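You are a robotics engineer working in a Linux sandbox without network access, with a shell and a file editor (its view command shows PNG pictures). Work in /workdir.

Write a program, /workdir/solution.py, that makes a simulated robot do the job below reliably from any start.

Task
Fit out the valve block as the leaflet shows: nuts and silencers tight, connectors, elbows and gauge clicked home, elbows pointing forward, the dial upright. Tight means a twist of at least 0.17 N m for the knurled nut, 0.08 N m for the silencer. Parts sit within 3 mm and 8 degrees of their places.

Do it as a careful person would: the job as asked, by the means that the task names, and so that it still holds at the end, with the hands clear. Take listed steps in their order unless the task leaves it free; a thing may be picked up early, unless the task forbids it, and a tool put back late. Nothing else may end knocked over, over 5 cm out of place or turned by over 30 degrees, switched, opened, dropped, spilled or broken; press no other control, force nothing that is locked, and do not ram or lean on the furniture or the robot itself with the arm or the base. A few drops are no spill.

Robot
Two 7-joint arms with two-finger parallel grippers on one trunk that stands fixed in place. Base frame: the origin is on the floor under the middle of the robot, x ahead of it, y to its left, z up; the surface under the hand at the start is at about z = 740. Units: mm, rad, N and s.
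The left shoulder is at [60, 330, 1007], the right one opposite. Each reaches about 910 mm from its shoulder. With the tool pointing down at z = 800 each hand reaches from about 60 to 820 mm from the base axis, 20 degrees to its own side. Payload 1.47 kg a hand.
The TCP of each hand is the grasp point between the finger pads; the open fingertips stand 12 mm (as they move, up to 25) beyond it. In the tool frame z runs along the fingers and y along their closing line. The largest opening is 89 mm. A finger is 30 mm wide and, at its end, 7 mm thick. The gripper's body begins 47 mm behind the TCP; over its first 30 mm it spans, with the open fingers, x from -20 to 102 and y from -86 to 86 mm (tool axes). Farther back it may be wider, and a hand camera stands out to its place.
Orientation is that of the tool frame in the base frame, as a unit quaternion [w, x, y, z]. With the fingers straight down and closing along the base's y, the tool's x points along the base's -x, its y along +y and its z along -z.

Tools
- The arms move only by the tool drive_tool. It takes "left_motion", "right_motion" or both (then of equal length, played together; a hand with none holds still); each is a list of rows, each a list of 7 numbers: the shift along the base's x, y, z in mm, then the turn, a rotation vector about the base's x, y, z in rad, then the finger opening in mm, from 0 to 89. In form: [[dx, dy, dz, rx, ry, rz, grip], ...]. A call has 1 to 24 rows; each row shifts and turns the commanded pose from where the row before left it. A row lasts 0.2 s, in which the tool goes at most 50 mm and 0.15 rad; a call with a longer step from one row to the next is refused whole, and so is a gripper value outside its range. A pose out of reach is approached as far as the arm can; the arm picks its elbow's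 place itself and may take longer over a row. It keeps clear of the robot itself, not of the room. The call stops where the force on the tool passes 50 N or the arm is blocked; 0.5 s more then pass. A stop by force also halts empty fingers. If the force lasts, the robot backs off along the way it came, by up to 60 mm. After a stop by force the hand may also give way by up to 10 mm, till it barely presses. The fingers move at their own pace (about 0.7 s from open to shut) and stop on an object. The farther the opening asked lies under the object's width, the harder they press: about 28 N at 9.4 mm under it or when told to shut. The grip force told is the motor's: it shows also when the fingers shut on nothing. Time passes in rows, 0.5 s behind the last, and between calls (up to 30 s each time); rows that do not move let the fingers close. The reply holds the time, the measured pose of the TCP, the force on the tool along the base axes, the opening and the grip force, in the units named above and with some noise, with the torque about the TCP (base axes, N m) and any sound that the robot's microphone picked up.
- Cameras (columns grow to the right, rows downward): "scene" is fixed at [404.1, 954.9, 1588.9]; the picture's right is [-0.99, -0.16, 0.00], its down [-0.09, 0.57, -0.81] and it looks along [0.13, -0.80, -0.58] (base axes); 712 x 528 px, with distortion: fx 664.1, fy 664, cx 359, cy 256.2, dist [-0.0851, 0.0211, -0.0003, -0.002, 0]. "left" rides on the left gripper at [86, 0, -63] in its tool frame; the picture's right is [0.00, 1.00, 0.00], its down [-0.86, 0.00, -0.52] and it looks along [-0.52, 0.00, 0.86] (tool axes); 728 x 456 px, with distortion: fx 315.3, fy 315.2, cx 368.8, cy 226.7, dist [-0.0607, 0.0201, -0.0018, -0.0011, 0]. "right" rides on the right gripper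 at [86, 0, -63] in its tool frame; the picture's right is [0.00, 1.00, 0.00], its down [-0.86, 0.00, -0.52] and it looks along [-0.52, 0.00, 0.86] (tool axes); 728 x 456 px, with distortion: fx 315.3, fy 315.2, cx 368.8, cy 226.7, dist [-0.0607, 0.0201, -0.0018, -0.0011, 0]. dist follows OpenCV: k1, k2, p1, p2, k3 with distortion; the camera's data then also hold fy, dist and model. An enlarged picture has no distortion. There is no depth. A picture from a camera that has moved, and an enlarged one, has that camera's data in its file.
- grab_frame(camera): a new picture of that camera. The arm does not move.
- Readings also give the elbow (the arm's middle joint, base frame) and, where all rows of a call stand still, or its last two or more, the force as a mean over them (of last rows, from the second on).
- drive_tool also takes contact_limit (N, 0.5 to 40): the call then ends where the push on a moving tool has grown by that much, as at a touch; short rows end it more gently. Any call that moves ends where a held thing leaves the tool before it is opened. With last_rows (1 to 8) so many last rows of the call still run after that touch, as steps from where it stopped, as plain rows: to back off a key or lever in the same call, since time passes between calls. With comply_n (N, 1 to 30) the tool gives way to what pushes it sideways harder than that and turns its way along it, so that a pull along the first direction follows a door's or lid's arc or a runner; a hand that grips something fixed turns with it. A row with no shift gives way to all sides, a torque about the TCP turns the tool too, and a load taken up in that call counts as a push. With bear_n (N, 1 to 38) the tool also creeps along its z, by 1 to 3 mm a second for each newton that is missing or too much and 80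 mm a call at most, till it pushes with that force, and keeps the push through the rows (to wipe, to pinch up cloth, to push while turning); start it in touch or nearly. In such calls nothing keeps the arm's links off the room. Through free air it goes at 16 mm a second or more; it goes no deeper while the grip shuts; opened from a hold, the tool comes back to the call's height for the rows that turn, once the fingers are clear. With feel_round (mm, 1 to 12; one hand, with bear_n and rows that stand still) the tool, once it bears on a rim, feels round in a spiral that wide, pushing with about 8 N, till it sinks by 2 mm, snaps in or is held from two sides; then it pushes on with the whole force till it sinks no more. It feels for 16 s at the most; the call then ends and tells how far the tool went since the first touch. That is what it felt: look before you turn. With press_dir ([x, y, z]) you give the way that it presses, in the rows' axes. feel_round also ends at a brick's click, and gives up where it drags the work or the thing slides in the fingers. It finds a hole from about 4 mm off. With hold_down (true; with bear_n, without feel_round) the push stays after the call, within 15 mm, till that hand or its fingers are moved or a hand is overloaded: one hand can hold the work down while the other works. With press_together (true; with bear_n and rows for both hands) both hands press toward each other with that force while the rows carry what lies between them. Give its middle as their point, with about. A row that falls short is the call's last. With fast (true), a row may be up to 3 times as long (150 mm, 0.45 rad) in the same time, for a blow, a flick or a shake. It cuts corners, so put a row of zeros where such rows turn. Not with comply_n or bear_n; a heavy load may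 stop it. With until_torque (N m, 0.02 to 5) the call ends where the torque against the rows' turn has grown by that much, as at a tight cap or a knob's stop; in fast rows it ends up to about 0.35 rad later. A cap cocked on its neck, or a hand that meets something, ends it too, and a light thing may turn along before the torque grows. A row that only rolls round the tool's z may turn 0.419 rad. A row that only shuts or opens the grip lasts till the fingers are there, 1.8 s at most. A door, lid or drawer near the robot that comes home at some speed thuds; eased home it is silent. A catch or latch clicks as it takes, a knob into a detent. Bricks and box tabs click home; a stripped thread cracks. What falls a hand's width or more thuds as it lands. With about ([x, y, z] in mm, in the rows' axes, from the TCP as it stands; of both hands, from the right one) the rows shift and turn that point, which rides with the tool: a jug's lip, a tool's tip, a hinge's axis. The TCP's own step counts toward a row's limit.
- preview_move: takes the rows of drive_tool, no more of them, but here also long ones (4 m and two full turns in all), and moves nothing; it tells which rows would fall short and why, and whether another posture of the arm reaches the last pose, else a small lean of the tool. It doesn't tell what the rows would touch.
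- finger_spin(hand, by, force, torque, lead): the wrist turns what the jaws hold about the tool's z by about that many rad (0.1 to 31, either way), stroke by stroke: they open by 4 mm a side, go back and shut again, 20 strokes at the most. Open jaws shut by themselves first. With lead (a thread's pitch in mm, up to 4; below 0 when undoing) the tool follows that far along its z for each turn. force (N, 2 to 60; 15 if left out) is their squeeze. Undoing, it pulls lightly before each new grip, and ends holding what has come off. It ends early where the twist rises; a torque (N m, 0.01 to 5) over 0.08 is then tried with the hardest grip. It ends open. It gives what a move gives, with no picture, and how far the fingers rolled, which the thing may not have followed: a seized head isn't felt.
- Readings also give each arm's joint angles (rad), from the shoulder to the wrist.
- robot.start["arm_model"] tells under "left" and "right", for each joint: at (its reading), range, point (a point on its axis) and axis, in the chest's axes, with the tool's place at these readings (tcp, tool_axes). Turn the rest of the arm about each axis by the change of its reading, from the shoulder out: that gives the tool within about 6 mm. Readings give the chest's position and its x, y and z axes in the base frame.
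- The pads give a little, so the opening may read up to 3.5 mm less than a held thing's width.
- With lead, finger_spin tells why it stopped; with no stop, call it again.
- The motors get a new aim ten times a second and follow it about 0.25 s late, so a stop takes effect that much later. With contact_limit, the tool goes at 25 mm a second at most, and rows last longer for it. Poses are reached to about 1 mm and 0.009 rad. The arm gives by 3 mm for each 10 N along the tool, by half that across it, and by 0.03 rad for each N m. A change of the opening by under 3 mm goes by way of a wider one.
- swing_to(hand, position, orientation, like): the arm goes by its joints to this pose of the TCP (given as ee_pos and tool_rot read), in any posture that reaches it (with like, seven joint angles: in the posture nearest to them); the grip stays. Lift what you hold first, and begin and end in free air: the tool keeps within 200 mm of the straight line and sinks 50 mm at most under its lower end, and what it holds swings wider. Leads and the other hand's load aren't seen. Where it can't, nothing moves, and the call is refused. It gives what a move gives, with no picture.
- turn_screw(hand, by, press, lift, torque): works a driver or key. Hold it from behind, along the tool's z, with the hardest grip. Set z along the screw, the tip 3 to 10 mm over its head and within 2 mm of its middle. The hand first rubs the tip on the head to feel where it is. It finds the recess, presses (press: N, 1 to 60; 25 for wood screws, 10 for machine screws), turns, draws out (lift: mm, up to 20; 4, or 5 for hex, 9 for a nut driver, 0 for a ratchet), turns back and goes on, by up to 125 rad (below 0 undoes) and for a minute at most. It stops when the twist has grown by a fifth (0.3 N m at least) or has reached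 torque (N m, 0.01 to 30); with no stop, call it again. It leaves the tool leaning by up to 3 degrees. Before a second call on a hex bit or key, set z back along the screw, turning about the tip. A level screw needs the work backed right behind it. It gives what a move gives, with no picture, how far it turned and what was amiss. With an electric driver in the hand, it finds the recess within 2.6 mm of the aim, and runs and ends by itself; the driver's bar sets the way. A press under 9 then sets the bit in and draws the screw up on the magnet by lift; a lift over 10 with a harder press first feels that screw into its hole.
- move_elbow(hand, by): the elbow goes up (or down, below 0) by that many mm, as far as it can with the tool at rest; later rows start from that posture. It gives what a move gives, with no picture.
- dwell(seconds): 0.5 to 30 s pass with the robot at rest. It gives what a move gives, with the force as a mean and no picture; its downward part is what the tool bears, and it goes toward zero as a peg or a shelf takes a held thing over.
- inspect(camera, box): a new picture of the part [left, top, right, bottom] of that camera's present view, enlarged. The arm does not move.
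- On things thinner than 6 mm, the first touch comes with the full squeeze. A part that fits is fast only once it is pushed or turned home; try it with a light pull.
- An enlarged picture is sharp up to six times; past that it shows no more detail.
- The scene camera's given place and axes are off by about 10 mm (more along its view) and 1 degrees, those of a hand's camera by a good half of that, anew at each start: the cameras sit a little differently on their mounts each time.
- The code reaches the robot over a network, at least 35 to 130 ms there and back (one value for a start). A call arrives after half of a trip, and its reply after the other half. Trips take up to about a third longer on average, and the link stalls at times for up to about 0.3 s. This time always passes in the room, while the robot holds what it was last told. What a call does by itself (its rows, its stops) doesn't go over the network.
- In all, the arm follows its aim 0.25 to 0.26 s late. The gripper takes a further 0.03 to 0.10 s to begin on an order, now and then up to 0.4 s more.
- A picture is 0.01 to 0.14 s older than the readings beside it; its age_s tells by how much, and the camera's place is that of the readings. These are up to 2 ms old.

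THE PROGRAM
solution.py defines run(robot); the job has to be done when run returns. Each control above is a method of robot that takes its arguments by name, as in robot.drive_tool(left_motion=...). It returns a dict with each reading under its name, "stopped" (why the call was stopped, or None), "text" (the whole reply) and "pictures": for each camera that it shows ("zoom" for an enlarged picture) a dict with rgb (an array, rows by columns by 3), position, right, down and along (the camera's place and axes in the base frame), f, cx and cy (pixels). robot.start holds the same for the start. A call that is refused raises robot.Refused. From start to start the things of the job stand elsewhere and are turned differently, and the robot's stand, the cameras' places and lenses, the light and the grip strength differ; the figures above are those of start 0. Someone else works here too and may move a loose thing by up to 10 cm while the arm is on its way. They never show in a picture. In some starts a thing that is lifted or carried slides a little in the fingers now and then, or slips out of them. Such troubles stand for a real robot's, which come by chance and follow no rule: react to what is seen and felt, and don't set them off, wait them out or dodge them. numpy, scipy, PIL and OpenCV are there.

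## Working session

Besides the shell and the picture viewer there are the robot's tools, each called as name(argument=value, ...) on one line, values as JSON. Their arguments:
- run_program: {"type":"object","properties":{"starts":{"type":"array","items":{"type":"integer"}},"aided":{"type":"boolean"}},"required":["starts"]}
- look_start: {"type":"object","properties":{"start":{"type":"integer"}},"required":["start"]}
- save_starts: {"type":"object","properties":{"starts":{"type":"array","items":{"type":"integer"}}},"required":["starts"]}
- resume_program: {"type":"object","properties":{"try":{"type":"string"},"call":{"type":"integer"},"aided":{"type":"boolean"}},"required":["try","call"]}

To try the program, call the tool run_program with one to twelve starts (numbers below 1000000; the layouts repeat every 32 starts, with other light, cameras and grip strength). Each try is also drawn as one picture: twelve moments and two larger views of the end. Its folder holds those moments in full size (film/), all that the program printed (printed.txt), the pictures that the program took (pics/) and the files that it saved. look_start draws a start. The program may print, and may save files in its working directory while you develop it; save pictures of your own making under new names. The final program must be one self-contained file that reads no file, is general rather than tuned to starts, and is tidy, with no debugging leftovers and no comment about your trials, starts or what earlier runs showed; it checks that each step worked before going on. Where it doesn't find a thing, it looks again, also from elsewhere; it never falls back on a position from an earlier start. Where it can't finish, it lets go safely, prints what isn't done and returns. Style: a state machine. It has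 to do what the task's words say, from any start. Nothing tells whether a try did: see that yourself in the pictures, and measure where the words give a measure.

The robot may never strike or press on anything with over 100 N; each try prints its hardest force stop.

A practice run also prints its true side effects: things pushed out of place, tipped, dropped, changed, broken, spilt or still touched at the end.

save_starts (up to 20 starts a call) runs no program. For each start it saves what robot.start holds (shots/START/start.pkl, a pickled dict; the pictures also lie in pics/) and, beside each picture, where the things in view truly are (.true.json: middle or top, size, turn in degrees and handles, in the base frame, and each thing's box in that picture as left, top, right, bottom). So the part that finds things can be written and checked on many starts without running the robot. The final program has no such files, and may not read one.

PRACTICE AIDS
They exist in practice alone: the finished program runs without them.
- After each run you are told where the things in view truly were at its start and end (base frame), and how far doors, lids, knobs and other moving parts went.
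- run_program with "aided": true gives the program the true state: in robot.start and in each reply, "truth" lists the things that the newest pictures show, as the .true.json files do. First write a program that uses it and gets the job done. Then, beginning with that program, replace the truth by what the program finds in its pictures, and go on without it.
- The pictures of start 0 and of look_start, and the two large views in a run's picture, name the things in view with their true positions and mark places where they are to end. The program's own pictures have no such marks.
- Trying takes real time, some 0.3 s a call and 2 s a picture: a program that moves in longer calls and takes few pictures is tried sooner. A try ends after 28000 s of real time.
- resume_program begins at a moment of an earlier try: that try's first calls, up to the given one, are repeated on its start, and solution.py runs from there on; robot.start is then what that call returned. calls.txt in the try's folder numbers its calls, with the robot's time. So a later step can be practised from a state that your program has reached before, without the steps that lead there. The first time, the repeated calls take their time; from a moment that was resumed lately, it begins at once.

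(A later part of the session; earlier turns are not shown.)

```bash
cd /workdir; cat src/a_head.py src/b_shape.py src/c_models.py src/c_parts.py src/c_zkinds.py src/d_hand.py
```

```text
"""Fits out the valve block as its leaflet shows.

The hand cameras are calibrated on the block and the rack, the loose parts are found by fitting
solid models to the pictures, and a state machine brings them to the block one by one, in the
leaflet's order. Lengths are in mm, angles in rad, poses are 4 x 4 matrices in the block's frame.
"""
import collections
import copy
import functools
import itertools
import math
import re
from dataclasses import dataclass

import cv2
import numpy as np
from scipy.optimize import least_squares
from scipy.spatial import ConvexHull
from scipy.spatial.transform import Rotation

cv2.setNumThreads(1)

X, Y, Z = np.eye(3)
HERE = np.eye(4)
DOWN = np.diag([-1.0, 1.0, -1.0, 1.0])      # the tool, fingers down and closing along y


# ------------------------------------------------------------------------------------ poses

def frame(rotation=None, position=(0, 0, 0)):
    pose = np.eye(4)
    if rotation is not None:
        pose[:3, :3] = rotation
    pose[:3, 3] = position
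    return pose


def shift(x=0.0, y=0.0, z=0.0):
    return frame(position=(x, y, z))


def turn(vector):
    """The rotation about a rotation vector, as a pose."""
    return frame(cv2.Rodrigues(np.array(vector, float))[0])


def turn_of(pose):
    return Rotation.from_matrix(pose[..., :3, :3]).as_rotvec()


def inverse(pose):
    return frame(pose[:3, :3].T, -pose[:3, :3].T @ pose[:3, 3])


def apply(pose, points):
    return np.asarray(points) @ pose[:3, :3].T + pose[:3, 3]


def nudge(pose, step, centre):
    """The pose shifted by step[:3] and turned by step[3:] about a point."""
    return shift(*(centre + step[:3])) @ turn(step[3:]) @ shift(*-centre) @ pose


def raised(pose, height):
    return shift(z=height) @ pose


def norm(vectors):
    return np.linalg.norm(vectors, axis=-1)


def unit(vectors):
    return vectors / np.maximum(norm(vectors), 1e-9)[..., None]


def align(start, end):
    """The least rotation that takes one direction to another."""
    axis = np.cross(start, end)
    if norm(axis) < 1e-6:
        axis = np.cross(start, X if abs(start[0]) < 0.9 else Y)
    return turn(unit(axis) * math.acos(np.clip(np.dot(start, end), -1, 1)))


def wrap(angle, period=2 * math.pi):
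    return (angle + period / 2) % period - period / 2


def heading(vector):
    return math.atan2(vector[1], vector[0])


def sphere_points(count):
    k = np.arange(count) + 0.5
    height, around = 1 - 2 * k / count, k * math.pi * (3 - math.sqrt(5))
    radius = np.sqrt(1 - height ** 2)
    return np.stack([radius * np.cos(around), radius * np.sin(around), height], 1)


# ----------------------------------------------------------------------------------- shapes

class Solid:
    """A convex piece of one colour. Pieces of the same name show no edge where they meet."""

    def __init__(self, corners, colour, name=None, edged=True):
        self.corners = np.asarray(corners, float)
        self.colour = colour
        self.name = name or colour
        self.edged = edged
        self.hull = ConvexHull(self.corners)
        self.planes = np.unique(self.hull.equations.round(5), axis=0)


def box(x, y, z, bevel=0.0):
    """Corners of a box over three ranges, with rounded edges if a bevel is given."""
    limits = np.array([x, y, z], float)
    signs = np.array(list(itertools.product((-1, 1), repeat=3)))
    cores = limits.mean(1) + signs * ((limits[:, 1] - limits[:, 0]) / 2 - bevel)
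    if not bevel:
        return cores
    fan = unit(np.array(list(itertools.product((0, 1), repeat=3))[1:], float))
    return (cores[:, None] + bevel * signs[:, None] * fan).reshape(-1, 3)


def lathe(profile, at=(0, 0), sides=24):
    """Corners of a body turned about z, from its (radius, z) pairs."""
    around = np.arange(sides) * 2 * math.pi / sides
    return np.array([[at[0] + r * math.cos(a), at[1] + r * math.sin(a), z]
                     for r, z in profile for a in around])


def rod(radius, low, high, at=(0, 0), sides=24):
    return lathe([(radius, low), (radius, high)], at, sides)


def disc(radius, z, at=(0, 0), sides=24):
    """A mark on a level face: a hole's mouth or a dial."""
    return rod(radius, z - 0.04, z + 0.04, at, sides)


class Shape:
    """A rigid thing made of solids."""

    def __init__(self, solids):
        self.solids = solids
        self.corners = np.vstack([s.corners for s in solids])
        self.centre = (self.corners.min(0) + self.corners.max(0)) / 2
        self.radius = norm(self.corners - self.centre).max()
        self.planes = np.vstack([s.planes for s in solids]).astype(np.float32)
        self.starts = np.cumsum([0] + [len(s.planes) for s in solids[:-1]])
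        names = [s.name for s in solids]
        self.labels = np.array([names.index(n) for n in names] + [-1])

    def cast(self, eye, points):
        """For rays from the eye through points: the solid met first (or -1) and how far along."""
        slope = self.planes[:, :3] @ (points - eye).astype(np.float32).T
        slope[slope == 0] = 1e-9
        reach = -(self.planes[:, :3] @ eye.astype(np.float32) + self.planes[:, 3])[:, None] / slope
        enter = np.maximum.reduceat(np.where(slope < 0, reach, 0), self.starts)
        leave = np.minimum.reduceat(np.where(slope > 0, reach, np.inf), self.starts)
        enter[enter >= leave] = np.inf
        depth = enter.min(0)
        return np.where(np.isfinite(depth), enter.argmin(0), -1), depth

    def distances(self, points):
        """About how far each point lies outside each solid (below 0: inside)."""
        heights = self.planes[:, :3] @ points.astype(np.float32).T + self.planes[:, 3:]
        return np.maximum.reduceat(heights, self.starts)


def hidden(eye, points, blockers):
    """Which points one of the (shape, pose) pairs hides from the eye."""
    covered = np.zeros(len(points), bool)
    rays = unit(points - eye)
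    for shape, pose in blockers:
        towards = apply(pose, shape.centre) - eye
        near = ~covered & (norm(np.cross(rays, towards)) < shape.radius)
        if near.any():
            back = inverse(pose)
            covered[near] = shape.cast(apply(back, eye), apply(back, points[near]))[1] < 1
    return covered


# ------------------------------------------------------------------------- the workplace
# The block's frame lies in the middle of its top face, x to the back and y to the left.

BENCH_Z = -30.0
BLOCK_OVER_FLOOR = 770.0
RACK_X, RACK_TOP = -150.0, -10.0
STATIONS = (81.0, 27.0, -27.0, -81.0)
STEM_X, PORT_X, PORT_HEIGHT = 28.0, -36.0, 3.0
SILENCER_PORTS = ((28.0, 130.0), (28.0, -130.0))
GAUGE_PORT = (-28.0, 130.0)
RACK_HOLES = ((135, 5.3), (90, 3.7), (45, 3.7), (0, 3.7), (-45, 3.7), (-90, 5.3), (-145, 4.7))
RACK_SCREWS = [(RACK_X + x, y) for x in (-18, 18) for y in (-168, 153)]


def fixture_shape():
    """The valve block and the rack, which are both screwed to the bench."""
    rack = (RACK_X - 25, RACK_X + 25), (-175, 160)
    solids = [Solid(box((-50, 50), (-150, 150), (BENCH_Z, -0.1)), "metal", edged=False),
              Solid(box((-50, 50), (-150, 150), (-0.1, 0)), "metal", "top"),
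              Solid(box(*rack, (BENCH_Z, RACK_TOP - 0.1)), "cream", edged=False),
              Solid(box(*rack, (RACK_TOP - 0.1, RACK_TOP)), "cream", "top"),
              Solid(rod(7.5, 0, PORT_HEIGHT, GAUGE_PORT, 16), "black"),
              Solid(rod(9.5, 0, 7, (-28, -130), 8), "busy", edged=False),
              Solid(rod(6, 0, 19, (-28, -130), 8), "busy", edged=False),
              Solid(box((-12, 12), (-170, 170), (BENCH_Z, -24)), "metal", edged=False)]
    for y in STATIONS:
        solids += [Solid(rod(6.5, 0, PORT_HEIGHT, (PORT_X, y), 16), "black"),
                   Solid(rod(5, 0, 32, (STEM_X, y), 16), "metal", "stem"),
                   Solid(lathe([(4, 31), (4, 44), (3, 45)], (STEM_X, y), 12), "metal", "stem")]
    solids += [Solid(disc(5.15, 0, at, 16), "dark") for at in SILENCER_PORTS]
    solids += [Solid(disc(r, RACK_TOP, (RACK_X, y), 16), "dark") for y, r in RACK_HOLES]
    solids += [Solid(rod(2.7, RACK_TOP, RACK_TOP + 0.9, at, 12), "dark") for at in RACK_SCREWS]
    return Shape(solids)


FIXTURE = fixture_shape()
FIXTURE_MARKS = np.array([(PORT_X, y, 2) for y in STATIONS] + [(*GAUGE_PORT, 2)]
                         + [(*at, 0) for at in SILENCER_PORTS]
                         + [(RACK_X, y, RACK_TOP) for y, _ in RACK_HOLES]
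                         + [(*at, RACK_TOP) for at in RACK_SCREWS])
BENCH = Shape([Solid(box((-273, 500), (-403, 800), (-60, BENCH_Z)), "bench")])
# The controller and the plugs of its leads.
BYSTANDERS = Shape([Solid(box((55, 145), (395, 750), (BENCH_Z, 35)), "busy")] + [
    Solid(box((x - 11, x + 11), (y, 750), (BENCH_Z, -16)), "busy")
    for x, y in ((1, 449), (-54, 474), (-107, 439), (-162, 479), (-215, 482))])
# The wall, its light switch and the wiring chart.
ROOM = Shape([Solid(box((-900, 600), (-500, -417), (BENCH_Z, 900)), "busy"),
              Solid(box((-680, -560), (-420, -395), (340, 470)), "busy"),
              Solid(box((195, 400), (485, 900), (BENCH_Z, 270)), "busy")])

# The frames of the leaflet and the trays lie on the bench: under the page's lower edge, and in the middle.
PAGE = shift(z=4.5) @ turn(math.radians(30) * Y)
LEAFLET = Shape([Solid(apply(PAGE, box((0, 0.1), (-210, 210), (0, 297))), "busy", "page"),
                 Solid(np.vstack([apply(PAGE, box((0.1, 8), (-215, 215), (0, 300))),
                                  box((0.5, 175), (-215, 215), (0, 1))]), "busy", edged=False)])
ELBOWS_ON_PAGE = apply(PAGE, [(0, y, 31.5) for y in (-105.5, -124.7, -143.9, -163)])
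TRAY_FLOOR, TRAY_RIM = 4.0, 10.0


def tray_shape(colour):
    rounded = np.vstack([rod(10, 0, TRAY_RIM, (x, y), 16) for x in (-110, 110) for y in (-57, 57)])
    solids = [Solid(rounded * (1, 1, TRAY_FLOOR / TRAY_RIM), colour)]
    for side in (-1, 1):
        solids += [Solid(rounded[side * rounded[:, 0] > 115], colour), Solid(rounded[side * rounded[:, 1] > 62], colour)]
    return Shape(solids)


TRAYS = {colour: tray_shape(colour) for colour in ("yellow", "navy")}


# --------------------------------------------------------------------------------- the parts
# A part's frame lies where it meets its seat, with z up and its front towards -x.

def elbow_shape(colour):
    outlet = shift(z=14.6) @ turn(-math.pi / 2 * Y)
    return Shape([Solid(box((-7, 7), (-7, 7), (0, 22), 2.4), colour),
                  Solid(lathe([(3, 1), (3, -11.5), (2.1, -12.7)], sides=12), "pale", "stem"),
                  Solid(apply(outlet, lathe([(6.25, 5), (6.25, 16.4), (5.7, 17)], sides=16)), colour),
                  Solid(apply(outlet, rod(5.6, 16, 19.6, sides=16)), "pale", "collet"),
                  Solid(apply(outlet, disc(3, 19.7, sides=12)), "black")])


SILENCER = Shape([Solid(lathe([(4.65, 1), (4.65, -5.8), (3.65, -7)], sides=16), "white", "stub"),
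                  Solid(rod(10.4, 0, 11.8), "white", "collar"),
                  Solid(lathe([(9, 5), (9, 33.2), (8.2, 35), (6.4, 35.8)]), "white")])
COIL = Shape([Solid(box((-15, 15), (-15, 15), (0, 34)), "black"),
              Solid(box((-42, -14), (-12, 12), (0, 12)), "black"),
              Solid(lathe([(7.4, 11), (7.4, 17.4), (6, 18.8)], (-30, 0), 16), "brass"),
              Solid(disc(5.3, 34, sides=16), "dark")])
NUT = Shape([Solid(rod(12.25, 2.5, 12.9), "brass", "knurl"),
             Solid(rod(12.25, 12.9, 13), "brass"),
             Solid(rod(8, 0, 3, sides=12), "brass", "knurl"),
             Solid(disc(4.35, 13, sides=16), "dark")])
CONNECTOR = Shape([Solid(box((-11, 11), (-11, 11), (0, 22), 0.6), "grey"),
                   Solid(lathe([(6, 21), (6, 28), (5.5, 28.6)], sides=16), "grey", "gland"),
                   Solid(disc(4.5, 28.7, sides=16), "black")])
NEEDLE = 0.75 * math.pi          # where the gauge's needle rests; the top of its dial is towards x
GAUGE = Shape([Solid(lathe([(19, 0), (20, 1), (20, 14), (19, 15)], sides=32), "black"),
               Solid(rod(18, 15, 15.7, sides=32), "white"),
               Solid(lathe([(3.9, 1), (3.9, -18), (2.9, -19.3)], sides=12), "brass"),
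               Solid(rod(1.5, 15, 16.2, sides=10), "black", "hub")])


@dataclass
class Hold:
    """A way to take a part between the pads."""
    middle: tuple       # the point midway between the pads
    width: float
    turns: list         # of the tool, before it is tilted about its closing line
    depths: tuple       # how far the fingertips may reach past the middle, the best first


class Kind:
    """A kind of part: its shape, how many there are, and how it can lie still."""

    SIDES = sphere_points(200).astype(np.float32)

    def __init__(self, name, shape, count, colours, rests, sides, period, holds, holes=()):
        self.name, self.shape, self.count = name, shape, count
        self.colours = colours          # those by which it is noticed
        self.rests = rests              # turns with which it commonly stands or lies on a level face
        self.sides = sides              # turns that lay it down
        self.period = period            # the turn about z after which it looks the same, 0 if round
        self.holds = holds              # see Hold
        self.holes = holes              # radii of the rack's holes that take its stem; without any, it has a flat foot

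    def looks(self):
        """From each of SIDES: points spread over what shows of the part, their colours, and its area."""
        shape, steps = self.shape, np.linspace(-1, 1, 29) * self.shape.radius
        screen = level_grid(steps, steps, 0).reshape(-1, 3)
        palette = np.array([PALETTE.index(solid.colour) for solid in shape.solids])
        points, colours, areas = [], [], []
        for side in self.SIDES:
            eye, through = shape.centre + 250 * side, shape.centre + apply(align(Z, side), screen)
            solids, depths = shape.cast(eye, through)
            hits = np.flatnonzero(solids >= 0)
            areas.append(len(hits) * (steps[1] - steps[0]) ** 2)
            hits = hits[np.linspace(0, len(hits) - 1, 56).round().astype(int)]
            points.append(eye + (through[hits] - eye) * depths[hits, None])
            colours.append(palette[solids[hits]])
        return np.float32(points), np.array(colours), np.float32(areas)

    def heart(self):
        """The middle of what shows the colours by which the part is noticed."""
        points, colours, _ = self.looks
        return points[np.isin(colours, [PALETTE.index(colour) for colour in self.colours])].mean(0)

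    def points(self):
        """Points all over it."""
        return skin([solid.corners for solid in self.shape.solids], 7)

    def tips(self):
        """The corners that the part can rest on."""
        return np.float32(self.shape.corners[np.unique((self.SIDES @ self.shape.corners.T).argmax(1))])


UPRIGHT, ON_BACK, UPSIDE_DOWN = (turn(k * math.pi / 2 * Y) for k in (0, 1, 2))
ON_SIDES = [turn(k * math.pi / 2 * X) for k in (1, -1)]
ALL_ROUND = [turn(k * math.pi / 12 * Z) @ DOWN for k in range(24)]
ALONG_X, ALONG_Y, ALONG_Z = ALL_ROUND[6::12], ALL_ROUND[::12], [side @ DOWN for side in ON_SIDES]
ON_RIM = [ON_BACK @ turn(k * math.pi / 12 * Z) for k in range(24)]
ON_FLANKS = ON_SIDES + [ON_BACK]
ELBOW_HOLDS = [Hold((-2, 0, 12.5), 14, ALONG_Y, (8, 5, 1)), Hold((-6.3, 0, 17), 26.6, ALONG_X, (4.5, 2.5, 1)),
               Hold((0, 0, 4.65), 34.7, ALONG_Z, (5, 3)), Hold((0, 0, -8), 6, ALL_ROUND[::2], (4.5, 2.5)),
               Hold((-13.5, 0, 14.6), 12.5, [turn(k * math.pi / 6 * X) @ DOWN for k in range(12)], (4.5, 2.5))]
KINDS = {kind.name: kind for kind in (
    Kind("coil", COIL, 4, ["black"], [UPRIGHT], ON_FLANKS, 2 * math.pi,
         [Hold((-3, 0, 22), 30, ALONG_Y, (10, 4)), Hold((0, 0, 27), 30, ALONG_X, (5.5, 1)),
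          Hold((0, 0, 17), 34, ALONG_Z, (8, 2)), Hold((-13.5, 0, 7), 57, ALONG_X, (4, 1))]),
    Kind("gauge", GAUGE, 1, ["black", "white"], [UPRIGHT], ON_RIM, 2 * math.pi,
         [Hold((0, 0, 7.5), 40, ALL_ROUND, (5.5, 3.5))], (4.7, 5.3)),
    Kind("nut", NUT, 4, ["brass"], [UPRIGHT], ON_RIM, 0, [Hold((0, 0, 8), 24.5, ALL_ROUND, (5, 3, 1))]),
    *(Kind(colour + " elbow", elbow_shape(colour), 2, [colour], ON_SIDES + [UPSIDE_DOWN], ON_FLANKS, 2 * math.pi,
           ELBOW_HOLDS, (3.7,)) for colour in ("red", "blue")),
    Kind("silencer", SILENCER, 2, ["white"], [UPRIGHT], ON_RIM, 0, [Hold((0, 0, 23), 18, ALL_ROUND, (9, 5))], (5.3,)),
    Kind("connector", CONNECTOR, 4, ["grey"], [UPRIGHT], ON_RIM[::6], math.pi / 2,
         [Hold((0, 0, 13), 22, ALONG_X + ALONG_Y, (9, 5, 1)), Hold((0, 0, 25.5), 12, ALL_ROUND[::2], (2.5,))]))}


@dataclass(eq=False)
class Seat:
    """A place on the block for a part."""
    kind: Kind
    pose: np.ndarray
    entry: float                # how far over its seat the part first touches
    joint: str                  # "slide", "click" or "screw"
    torque: float = 0.0         # what a screwed part is tightened to, with a margin
    carrier: object = None      # the seat of the part that it sits on
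    part: object = None         # what is fitted there

    @property
    def place(self):
        """The pose, as the part below has come to sit."""
        return self.carrier.part.pose @ inverse(self.carrier.pose) @ self.pose if self.carrier else self.pose

    def __str__(self):
        return f"the {self.kind.name} at y = {self.pose[1, 3]:.0f}"


def leaflet_steps(elbow_colours):
    """The seats, in the order of the leaflet's steps."""
    coils = [Seat(KINDS["coil"], shift(STEM_X, y), 45, "slide") for y in STATIONS]
    return ([Seat(KINDS["silencer"], shift(*at), 7, "screw", 0.13) for at in SILENCER_PORTS]
            + coils
            + [Seat(KINDS["nut"], coil.pose @ shift(z=34), 11, "screw", 0.25, coil) for coil in coils]
            + [Seat(KINDS["connector"], coil.pose @ shift(-30, 0, 12), 6.8, "click", carrier=coil) for coil in coils]
            + [Seat(KINDS[colour + " elbow"], shift(PORT_X, y, PORT_HEIGHT), 12.7, "click")
               for y, colour in zip(STATIONS, elbow_colours)]
            + [Seat(KINDS["gauge"], shift(*GAUGE_PORT, 10), 12.3, "click")])


# ---------------------------------------------------------------------------------- the hand

CAMERA_IN_TOOL = frame(np.array([[0, -0.85603, -0.51693], [1, 0, 0], [0, -0.51693, 0.85603]]), (86, 0, -63))
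WIDEST = 89.0


def fingertip(opening):
    """How far the fingertips stand beyond the TCP: they ride on links 55 mm long."""
    return math.sqrt(55 ** 2 - (opening / 2 - 9) ** 2) - 30


def finger_pieces(opening):
    """Corners of the pads, their backs and the links, in the tool frame."""
    tip, gap = fingertip(opening), opening / 2
    knee_y, knee_z = 51 + 0.44 * opening, -35 - 0.35 * opening
    link = [(x, y, z) for x in (-13, 13) for y, z in
            ((gap + 3, tip - 46), (gap + 13, tip - 39), (knee_y, knee_z + 2), (knee_y, knee_z - 6), (30, -85))]
    left = [box((-15, 15), (gap, gap + 7), (tip - 40, tip)),
            box((-8, 8), (gap + 6, gap + 13), (tip - 46, tip - 7.5)), np.array(link)]
    return left + [piece * (1, -1, 1) for piece in left]


HAND_BODY = [np.vstack([box((-25, 25), (-50, 50), (-48, -47)), box((-36, 36), (-46, 46), (-150, -120))]),
             rod(39, -215, -150, sides=8),
             box((-56, -30), (-18, 18), (-122, -79)),
             box((72, 107), (-15, 15), (-97, -57)),
             np.vstack([box((30, 40), (-8, 8), (-128, -114)), box((72, 82), (-8, 8), (-97, -83))])]


def skin(pieces, spacing):
    """Points along the edges and across the faces of convex pieces."""
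    points = []
    for corners in pieces:
        triangles = corners[ConvexHull(corners).simplices]
        for start, end in zip(triangles.reshape(-1, 3), np.roll(triangles, 1, 1).reshape(-1, 3)):
            points.append(np.linspace(start, end, int(norm(end - start) / spacing) + 2))
    points = np.vstack(pieces + points)
    return points[np.unique((points / (0.8 * spacing)).round(), axis=0, return_index=True)[1]]


@functools.lru_cache(None)
def hand_points(opening):
    """Points all over the hand, widely spaced."""
    return skin(finger_pieces(opening) + HAND_BODY, 20)


@functools.lru_cache(None)
def pad_points(opening):
    """Points on the pads and their backs, closely spaced."""
    pieces = finger_pieces(opening)
    return skin(pieces[:2] + pieces[3:5], 4)


@functools.lru_cache(None)
def body_points(opening):
    """Points on the rest of the hand."""
    return np.vstack([skin(finger_pieces(opening)[2::3], 10), skin(HAND_BODY, 16)])


def finger_shape(opening):
    return Shape([Solid(piece, "black") for piece in finger_pieces(opening)])
```

```bash
cd /workdir; cat src/e_view.py src/f_colour.py src/g_edges.py src/h_calib.py src/h_layout.py
```

```text
# ----------------------------------------------------------------------------------- pictures

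def camera_pose(picture):
    axes = np.stack([picture["right"], picture["down"], picture["along"]], 1)
    return frame(Rotation.from_matrix(axes).as_matrix(), picture["position"])


class View:
    """A picture without distortion, and the pose of the camera that took it."""

    def __init__(self, picture, arm):
        self.rgb = picture["rgb"]
        self.arm, self.opening, self.reading = arm, arm.opening, arm.reading
        self.focal = float(picture["f"])
        self.middle = np.array([picture["cx"], picture["cy"]], float)
        self.size = np.array(self.rgb.shape[1::-1])
        self.told = camera_pose(picture)
        self.settle()

    def settle(self):
        """Takes over what is known by now of the robot's stand and of the camera."""
        self.pose = self.arm.base @ self.told @ self.arm.mount
        self.tool = self.arm.origin @ self.reading
        self.tint = self.arm.tint
        self.clear = np.ones(self.rgb.shape[:2], np.uint8)
        for piece in finger_pieces(self.opening):
            grown = piece + 1.5 * np.sign(piece - piece.mean(0))
            seen = apply(inverse(self.pose) @ self.tool, grown)
            seen[:, 2] = np.maximum(seen[:, 2], 15)
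            outline = cv2.convexHull((seen[:, :2] / seen[:, 2:] * self.focal + self.middle).astype(np.int32))
            cv2.fillConvexPoly(self.clear, outline, 0)

    @property
    def eye(self):
        return self.pose[:3, 3]

    def project(self, points):
        seen = apply(inverse(self.pose), points)
        return seen[..., :2] / np.maximum(seen[..., 2:], 1.0) * self.focal + self.middle

    def rays(self, pixels):
        flat = (np.asarray(pixels, float) - self.middle) / self.focal
        return np.concatenate([flat, np.ones_like(flat[..., :1])], -1) @ self.pose[:3, :3].T

    def on_level(self, pixels, z):
        rays = self.rays(pixels)
        return self.eye + rays * ((z - self.eye[2]) / np.minimum(rays[..., 2:], -1e-3))

    def scale_at(self, point):
        """Pixels to the mm."""
        return self.focal / max((point - self.eye) @ self.pose[:3, 2], 1.0)

    def shows(self, pixels, margin=0, past_fingers=True):
        inside = ((pixels >= margin) & (pixels < self.size - 1 - margin)).all(-1)
        if past_fingers:
            u, v = np.moveaxis(np.clip(pixels, 0, self.size - 1).astype(int), -1, 0)
            inside &= self.clear[v, u] > 0
        return inside

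    def sample(self, image, points, outside=0):
        """An image of this view at a 2D array of points in space."""
        return cv2.remap(image, self.project(points).astype(np.float32), None, cv2.INTER_LINEAR,
                         borderValue=outside)


def level_grid(xs, ys, z):
    x, y = np.meshgrid(xs, ys, indexing="ij")
    return np.stack([x, y, np.full_like(x, z, dtype=float)], -1)


# ------------------------------------------------------------------------------------ colours

BENCH_RGB = np.array([86.0, 106.0, 92.0])
# A pixel's tone is its log brightness, log red over green and log blue over green, once the bench has
# BENCH_RGB. Each colour has a few shades (lit, in shadow, in glare): share, mean tone, spread of the tone.
COLOURS = {
    "bench": [(0.73, 4.50, -0.20, -0.14, 0.22, 0.03, 0.03),
              (0.17, 4.00, -0.17, -0.15, 0.29, 0.03, 0.04),
              (0.10, 4.75, -0.17, -0.10, 0.17, 0.03, 0.02)],
    "yellow": [(0.70, 4.56, 0.20, -1.17, 0.17, 0.02, 0.15),
               (0.18, 4.77, 0.17, -0.81, 0.17, 0.02, 0.11),
               (0.12, 4.05, 0.25, -1.19, 0.34, 0.03, 0.17)],
    "navy": [(0.59, 4.27, -0.36, 0.43, 0.16, 0.03, 0.03),
             (0.27, 4.20, -0.31, 0.39, 0.26, 0.03, 0.03),
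             (0.13, 4.01, -0.26, 0.34, 0.48, 0.04, 0.04)],
    "cream": [(0.75, 5.13, 0.03, -0.11, 0.15, 0.02, 0.02),
              (0.10, 5.18, 0.02, -0.10, 0.14, 0.03, 0.03),
              (0.15, 4.40, 0.02, -0.15, 0.40, 0.03, 0.04)],
    "metal": [(0.78, 4.63, 0.09, -0.17, 0.20, 0.02, 0.03),
              (0.17, 5.00, 0.05, -0.10, 0.23, 0.03, 0.04),
              (0.05, 4.30, -0.04, -0.15, 0.29, 0.07, 0.04)],
    "dark": [(0.76, 3.88, 0.07, -0.18, 0.44, 0.04, 0.06),
             (0.24, 2.45, 0.02, -0.02, 0.19, 0.07, 0.07)],
    "black": [(0.51, 3.43, 0.06, -0.05, 0.27, 0.03, 0.04),
              (0.44, 3.15, 0.04, -0.09, 0.48, 0.06, 0.07),
              (0.05, 3.11, 0.15, -0.32, 0.34, 0.05, 0.10)],
    "brass": [(0.56, 4.24, 0.27, -0.76, 0.18, 0.03, 0.05),
              (0.22, 4.42, 0.21, -0.67, 0.30, 0.03, 0.06),
              (0.17, 3.65, 0.09, -0.71, 0.28, 0.10, 0.15),
              (0.05, 5.01, 0.12, -0.52, 0.24, 0.04, 0.10)],
    "grey": [(0.60, 4.48, -0.02, -0.00, 0.25, 0.03, 0.03),
             (0.35, 3.98, -0.01, -0.06, 0.29, 0.05, 0.04),
             (0.04, 4.27, -0.04, 0.05, 0.39, 0.02, 0.04)],
    "white": [(0.57, 5.17, 0.03, -0.06, 0.20, 0.02, 0.03),
              (0.24, 4.59, 0.05, -0.13, 0.32, 0.03, 0.05),
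              (0.16, 5.29, 0.00, -0.03, 0.15, 0.03, 0.03),
              (0.02, 4.49, 0.12, -0.29, 0.19, 0.03, 0.06)],
    "pale": [(0.51, 4.95, 0.02, -0.08, 0.22, 0.03, 0.03),
             (0.32, 4.49, 0.04, -0.12, 0.31, 0.03, 0.04),
             (0.17, 4.43, 0.06, -0.11, 0.48, 0.11, 0.12)],
    "red": [(0.63, 4.16, 1.17, -0.13, 0.19, 0.08, 0.03),
            (0.19, 3.63, 0.99, -0.17, 0.31, 0.18, 0.06),
            (0.18, 4.54, 0.86, -0.05, 0.22, 0.15, 0.03)],
    "blue": [(0.53, 4.31, -0.53, 0.61, 0.21, 0.06, 0.03),
             (0.28, 4.21, -0.43, 0.54, 0.40, 0.06, 0.04),
             (0.19, 4.32, -0.29, 0.43, 0.60, 0.08, 0.07)],
}
PALETTE = list(COLOURS) + ["busy"]      # busy: things of any colour
TONE_AXES = np.arange(2.3, 5.6, 0.1), np.arange(-0.8, 1.4, 0.02), np.arange(-1.6, 0.8, 0.02)
STRAY = -1.5                            # the log likelihood of a tone that nothing explains


def likeness_table():
    """The log likelihood of each tone under each colour."""
    table = []
    for shades in COLOURS.values():
        density = 1e-4
        for share, *numbers in shades:
            bells = [np.exp(-0.5 * ((axis - mean) / spread) ** 2) / (2.507 * spread)
                     for axis, mean, spread in zip(TONE_AXES, numbers[:3], numbers[3:])]
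            density = density + share * np.einsum("i,j,k", *bells)
        table.append(np.float32(np.log(density)).ravel())
    return np.array(table + [np.max(table, 0)])


LIKENESS = likeness_table()


def tones(rgb, tint):
    red, green, blue = np.moveaxis(np.log(rgb * np.float32(tint) + 10), -1, 0)
    return (red + green + blue) / 3, red - green, blue - green


def tone_codes(rgb, tint):
    """The pixels' columns in LIKENESS."""
    codes = 0
    for values, axis in zip(tones(rgb, tint), TONE_AXES):
        steps = (values - float(axis[0])) / float(axis[1] - axis[0]) + 0.5
        codes = codes * len(axis) + np.clip(steps, 0, len(axis) - 1).astype(np.int32)
    return codes


def camera_tint(views):
    """The factors that give the front strip of the bench its known colour in one camera's pictures."""
    strip = level_grid(np.arange(-265, -185, 4.0), np.arange(-390, 400, 4.0), BENCH_Z)
    return BENCH_RGB / np.median(np.vstack([v.sample(v.rgb, strip)[v.shows(v.project(strip))] for v in views]), 0)


class Evidence:
    """A view at half size, with the depth and the colour that the known things have in it."""

    def __init__(self, view, items):
        self.view = view
        width, height = view.size // 2
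        small = cv2.resize(view.rgb[:2 * height, :2 * width], (width, height), interpolation=cv2.INTER_AREA)
        self.codes = tone_codes(small, view.tint)
        self.rays = np.float32(view.rays(2 * np.indices((width, height)).T + 0.5))
        self.depth = np.where(view.clear[:2 * height:2, :2 * width:2], 9e3, 0).astype(np.float32)
        self.depth[[0, -1]] = self.depth[:, [0, -1]] = 0
        self.colours = np.full((height, width), PALETTE.index("busy"), np.uint8)
        self.background = None
        self.paint(items)

    def paint(self, items):
        """Adds things to what is known."""
        for shape, pose in items:
            for solid in shape.solids:
                pixels = np.clip(self.view.project(apply(pose, solid.corners)) / 2, 0, self.depth.shape[::-1])
                (left, top), (right, bottom) = pixels.min(0).astype(int), np.ceil(pixels.max(0)).astype(int)
                if left < right and top < bottom:
                    self.paint_solid(solid, pose, np.s_[top:bottom + 1, left:right + 1])
        nearby = [spread(self.colours, np.ones((3, 3))) for spread in (cv2.dilate, cv2.erode)]
        self.background = np.maximum(np.max([LIKENESS[colours, self.codes] for colours in (self.colours, *nearby)], 0), STRAY)

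    def paint_solid(self, solid, pose, window):
        planes, rays = np.float32(solid.planes @ inverse(pose)), self.rays[window]
        slope = planes[:, :3] @ rays.reshape(-1, 3).T + np.float32(1e-12)
        reach = -np.float32(planes[:, :3] @ self.view.eye + planes[:, 3])[:, None] / slope
        enter = np.where(slope < 0, reach, 0).max(0).reshape(rays.shape[:2])
        leave = np.where(slope > 0, reach, np.inf).min(0).reshape(rays.shape[:2])
        nearer = (enter < leave) & (enter < self.depth[window])
        self.depth[window][nearer] = enter[nearer]
        self.colours[window][nearer] = PALETTE.index(solid.colour)

    def locate(self, points):
        """The pixels of points, as indices into the flattened picture, and which points are in sight."""
        back = np.float32(inverse(self.view.pose))
        x, y, z = np.moveaxis(points @ back[:3, :3].T + back[:3, 3], -1, 0)
        scale = np.float32(self.view.focal / 2) / np.maximum(z, 1)
        height, width = self.depth.shape
        u, v = (np.clip(along * scale + np.float32(middle / 2 + 0.25), 0, size - 1).astype(np.int32)
                for along, middle, size in zip((x, y), self.view.middle, (width, height)))
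        pixels = v * width + u
        return pixels, self.depth.ravel()[pixels] > np.maximum(z - 3, 0)

    def gain(self, colours, pixels):
        """How much better colours explain pixels than the known things do, from -1 to 1."""
        return np.clip((LIKENESS[colours, self.codes.ravel()[pixels]] - self.background.ravel()[pixels]) / 3, -1, 1)


def colour_drop(view, profile, colours):
    """Favours the places along lines across an outline where the shape's colour ends."""
    if view.tint is None:
        return 1.0
    likes = LIKENESS[np.array([PALETTE.index(colour) for colour in colours])[:, None], tone_codes(profile, view.tint)]
    inside = np.clip((likes + 3) / 6, 0, 1)
    return 0.3 + np.maximum(np.roll(inside, 4, 1) - np.roll(inside, -4, 1), 0)


# ------------------------------------------------------------------------------ edge fitting

def outline(view, shape, pose, count, blockers=(), in_hand=False):
    """Points on the edges that a view should show of a shape: places, outward normals, solids."""
    rims = []
    for index, solid in enumerate(shape.solids):
        if not solid.edged:
            continue
        corners = apply(pose, solid.corners)
        pixels = view.project(corners)
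        start = cv2.convexHull(pixels.astype(np.float32), returnPoints=False)[:, 0]
        if len(start) > 2:
            end = np.roll(start, -1)
            rims.append(np.column_stack([corners[start], corners[end], pixels[end] - pixels[start],
                                         np.full(len(start), index)]))
    rims = np.vstack(rims)
    lengths = norm(rims[:, 3:6] - rims[:, :3])
    ends = np.cumsum(lengths)
    along = (np.arange(count) + 0.5) * ends[-1] / count
    rim = np.searchsorted(ends, along)
    share = ((ends[rim] - along) / lengths[rim])[:, None]
    points = rims[rim, :3] * share + rims[rim, 3:6] * (1 - share)
    normals = unit(rims[rim, 7:5:-1] * (1, -1))
    owners = rims[rim, 8].astype(int)
    keep = view.shows(view.project(points), 4, not in_hand)
    points, normals, owners = points[keep], normals[keep], owners[keep]
    back = inverse(pose)
    eye, outward = apply(back, view.eye), normals @ view.pose[:3, :2].T
    inner = shape.cast(eye, apply(back, points - 0.15 * outward))[0]
    outer = shape.cast(eye, apply(back, points + 0.4 * outward))[0]
    keep = (inner == owners) & (shape.labels[outer] != shape.labels[owners])
    keep[keep] = ~hidden(view.eye, points[keep], blockers)
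    return points[keep], normals[keep], owners[keep]


def nearest_edges(view, pixels, normals, colours, reach):
    """How far along its normal each point has the likeliest edge (in pixels), and how clear it is."""
    steps = np.arange(-2 * reach - 3, 2 * reach + 3.01, 0.5)
    lines = pixels[:, None] + steps[:, None] * normals[:, None]
    sideways = normals[:, None, ::-1] * (1.2, -1.2)
    profile = sum(cv2.remap(view.rgb, (lines + k * sideways).astype(np.float32), None, cv2.INTER_LINEAR,
                            borderMode=cv2.BORDER_REPLICATE).astype(np.float32) for k in (-1, 0, 1)) / 3
    profile = cv2.GaussianBlur(profile, (9, 1), 1.4)
    slope = norm(np.gradient(profile, 0.5, axis=1))
    peaks = (slope >= np.roll(slope, 1, 1)) & (slope > np.roll(slope, -1, 1))
    peaks[:, :4] = peaks[:, -4:] = False
    merit = peaks * np.minimum(slope, 20) * np.exp(-0.5 * (steps / reach) ** 2)
    merit *= colour_drop(view, profile, colours)
    best, rows = merit.argmax(1).clip(1, len(steps) - 2), np.arange(len(pixels))
    before, at, after = (slope[rows, best + k] for k in (-1, 0, 1))
    offsets = steps[best] + np.clip(0.25 * (before - after) / np.minimum(before - 2 * at + after, -1e-6), -0.5, 0.5)
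    return offsets, np.minimum(1, at / 6) * (merit[rows, best] > 0)


@dataclass
class Fit:
    pose: np.ndarray
    support: float              # the share of the expected edges that the pictures show
    information: np.ndarray     # of a shift and a turn about the shape's centre
    in_sight: float             # the share of the shape's edges that are expected in a picture


def fit_edges(shape, guess, views, reaches, spread, count=300, blockers=(), in_hand=False):
    """Moves a shape until its edges lie on those of the pictures.

    reaches: how far to search in each round. spread: how far the guess may be off, as three
    shifts and three turns, or as a covariance matrix.
    """
    spread = np.asarray(spread, float)
    prior = np.linalg.inv(spread) if spread.ndim == 2 else np.diag(spread ** -2.0)
    anchor, pose = apply(guess, shape.centre), guess
    for reach in reaches:
        centre = apply(pose, shape.centre)
        information, pull, met, expected = np.zeros((6, 6)), np.zeros(6), 0.0, 0
        for view in views:
            points, normals, owners = outline(view, shape, pose, count, blockers, in_hand)
            if len(points) < 5:
                continue
            scale = view.scale_at(points.mean(0))
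            colours = [shape.solids[k].colour for k in owners]
            offsets, clarity = nearest_edges(view, view.project(points), normals, colours, max(1.0, reach * scale))
            seen = apply(inverse(view.pose), points)
            slopes = np.column_stack([normals, -(normals * seen[:, :2]).sum(1) / seen[:, 2]])
            slopes = (slopes * view.focal / seen[:, 2:]) @ view.pose[:3, :3].T
            rows = np.hstack([slopes, np.cross(points - centre, slopes)])
            noise = math.hypot(0.7, 0.25 * scale) * 2
            weights = clarity / (1 + (offsets / max(0.8, 0.7 * reach * scale)) ** 2) ** 2 / noise ** 2
            information += rows.T @ (rows * weights[:, None])
            pull += rows.T @ (weights * offsets)
            met += (clarity * (np.abs(offsets) < max(1.0, 0.5 * scale))).sum()
            expected += len(points)
        drift = np.concatenate([centre - anchor, turn_of(pose @ inverse(guess))])
        pose = nudge(pose, np.linalg.solve(information + prior, pull - prior @ drift), centre)
    return Fit(pose, met / max(expected, 20), information, expected / count / len(views))


def match_marks(view, height, extent):
    """The likeliest poses of the fixture near its expected place, by its dark holes and rings."""
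    cell, border = 2.0, 110
    side = int(extent / cell) + border
    steps = cell * np.arange(-side, side + 1)
    darkness = {}
    for z in (1.0, RACK_TOP):
        grid = level_grid(steps, steps, height + z)
        grey = view.sample(view.rgb, grid).astype(np.float32).mean(2)
        around = cv2.morphologyEx(grey, cv2.MORPH_CLOSE, np.ones((11, 11)))
        dark = np.clip((around - grey) / (around + 20), 0, 0.35) * view.sample(view.clear, grid)
        dark = cv2.GaussianBlur(dark, (0, 0), 1.0)
        darkness[z] = cv2.dilate(dark, np.ones((3, 3))) - cv2.blur(dark, (13, 13))
    span = 2 * (side - border) + 1
    yaws = np.radians([-6, -4, -2, -1, 0, 1, 2, 4, 6])
    votes = np.zeros((len(yaws), span, span), np.float32)
    for layer, yaw in zip(votes, yaws):
        for mark in apply(turn(yaw * Z), FIXTURE_MARKS):
            i, j = np.round(mark[:2] / cell).astype(int) + border
            layer += darkness[1.0 if mark[2] > -1 else RACK_TOP][i:i + span, j:j + span]
    matches = []
    for _ in range(2):
        k, i, j = np.unravel_index(votes.argmax(), votes.shape)
        matches.append((votes[k, i, j], shift(steps[i + border], steps[j + border], height) @ turn(yaws[k] * Z)))
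        votes[:, max(i - 6, 0):i + 7, max(j - 6, 0):j + 7] = -9
    return matches


def sight_fixture(view, extent):
    """The fixture's pose as one picture tells it, or None where too little of it shows."""
    matches = [match for height in (-10, 0, 10) for match in match_marks(view, height, extent)]
    fits = []
    for _, pose in sorted(matches, key=lambda match: -match[0])[:4]:
        if view.shows(view.project(apply(pose, FIXTURE_MARKS))).sum() >= 7:
            fits.append(fit_edges(FIXTURE, pose, [view], (5, 4, 3, 2, 1.2, 0.8, 0.6), [6, 6, 8, 0.015, 0.015, 0.02], 900))
            if fits[-1].support > 0.85:
                break
    return max((fit for fit in fits if fit.support > 0.72), key=lambda fit: fit.support, default=None)


# ------------------------------------------------------------------------------- calibration

def reading_drift(views):
    """The part of the offset between a camera's and its tool's readings that does not turn with the tool."""
    rows = [np.hstack([view.reading[:3, :3], np.eye(3)]) for view in views] + [0.5 * np.eye(6)[3:]]
    offsets = [(view.told - view.reading)[:3, 3] for view in views] + [np.zeros(3)]
    return np.linalg.lstsq(np.vstack(rows), np.concatenate(offsets), rcond=None)[0][3:]


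def calibrate(sightings, arms):
    """Sets the robot's stand and the cameras' mounts so that they agree best with sightings of the fixture.

    A sighting is a view and the fixture's fit in it.
    """
    slack = np.diag([0.25, 0.25, 0.25, 0.0012, 0.0012, 0.0012]) ** 2
    roots = [np.linalg.cholesky(np.linalg.inv(np.linalg.inv(fit.information + 1e-6 * np.eye(6)) + slack)).T
             for _, fit in sightings]

    def unpack(values):
        poses = [shift(*values[k:k + 3]) @ turn(values[k + 3:k + 6]) for k in (0, 6, 12)]
        return poses[0] @ arms[0].base, dict(zip(arms, poses[1:]))

    def misfit(values):
        base, mounts = unpack(values)
        errors = [values[6:] / np.tile([5, 5, 5, 0.008, 0.008, 0.008], 2), base[2, :2] / 0.004,
                  [(inverse(base)[2, 3] - BLOCK_OVER_FLOOR) / 2.0]]
        for (view, fit), root in zip(sightings, roots):
            found = base @ view.told @ mounts[view.arm] @ inverse(view.pose) @ fit.pose
            errors.append(root @ np.concatenate([apply(found, FIXTURE.centre) - FIXTURE.centre, turn_of(found)]))
        return np.concatenate(errors)

    result = least_squares(misfit, np.zeros(18), x_scale=np.tile([1, 1, 1, 0.003, 0.003, 0.003], 3), loss="soft_l1",
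                           f_scale=2.0)
    base, mounts = unpack(result.x)
    for arm in arms:
        arm.set_stand(base, mounts[arm], reading_drift([view for view, _ in sightings if view.arm is arm]))


# ----------------------------------------------------------------- the trays and the leaflet

def place_by_colour(views, colour, template, x_range, yaws):
    """Where on the bench a template of +1 (this colour) and -1 (any other) fits best, and how well."""
    cell = 3.0
    xs, ys = np.arange(*x_range, cell), np.arange(-560, 700, cell)
    grid = level_grid(xs, ys, BENCH_Z + 6)
    votes, counts = np.zeros((2, len(xs), len(ys)), np.float32)
    for view in views:
        seen = view.sample(view.clear, grid)
        votes += seen * np.sign(LIKENESS[PALETTE.index(colour), tone_codes(view.sample(view.rgb, grid), view.tint)] - STRAY)
        counts += seen
    votes /= np.maximum(counts, 1)
    offsets = level_grid(*[cell * np.arange(-76, 77)] * 2, 0)
    best = -1.0, None
    for yaw in yaws:
        kernel = np.float32(template(*np.moveaxis(apply(turn(-yaw * Z), offsets)[..., :2], -1, 0)))
        scores = cv2.filter2D(votes, -1, kernel / np.abs(kernel).sum(), borderType=cv2.BORDER_CONSTANT)
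        i, j = np.unravel_index(scores.argmax(), scores.shape)
        if scores[i, j] > best[0]:
            best = scores[i, j], shift(xs[i], ys[j], BENCH_Z) @ turn(yaw * Z)
    return best


def fit_on_bench(shape, found, views):
    score, pose = found
    if score < 0.45:
        return None
    return fit_edges(shape, pose, views, (4, 2.5, 1.5), [4, 4, 0.01, 1e-4, 1e-4, 0.04], 400, [(FIXTURE, HERE)]).pose


def find_tray(views, colour):
    def template(x, y):
        outside = np.maximum(np.abs(x) - 120, np.abs(y) - 67)
        return -np.sign(outside) * (np.abs(outside) < 12)

    found = place_by_colour(views, colour, template, (-300, 300), np.radians(np.arange(-90, 90, 3)))
    return fit_on_bench(TRAYS[colour], found, views)


def find_leaflet(views):
    def template(x, y):
        outside = np.maximum(-x, np.abs(y) - 210)
        return -np.sign(outside) * (outside < 15) * (x < 15)

    found = place_by_colour(views, "white", template, (60, 330), np.radians(np.arange(-30, 30, 1.5)))
    return fit_on_bench(LEAFLET, found, views)


def read_elbow_colours(view, leaflet):
    """The elbows' colours from left to right, as the leaflet's view from above has them. None if unclear."""
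    patch = np.array(list(itertools.product(np.arange(-3, 3.1), repeat=2))) @ PAGE[:3, 1:3].T
    best, colours = 0.2, None
    for slip in itertools.product(np.arange(-24, 25, 2), np.arange(-9, 10, 3)):
        points = apply(leaflet, ELBOWS_ON_PAGE[:, None] + patch + PAGE[:3, 1:3] @ slip)
        _, red, blue = tones(view.sample(view.rgb, points), view.tint)
        redness = (np.sign(red - blue) * (np.abs(red - blue - 0.1) > 0.6) * view.shows(view.project(points))).mean(1)
        if np.abs(redness).min() > best and (redness > 0).sum() == 2:
            best, colours = np.abs(redness).min(), ["red" if value > 0 else "blue" for value in redness]
    return colours
```

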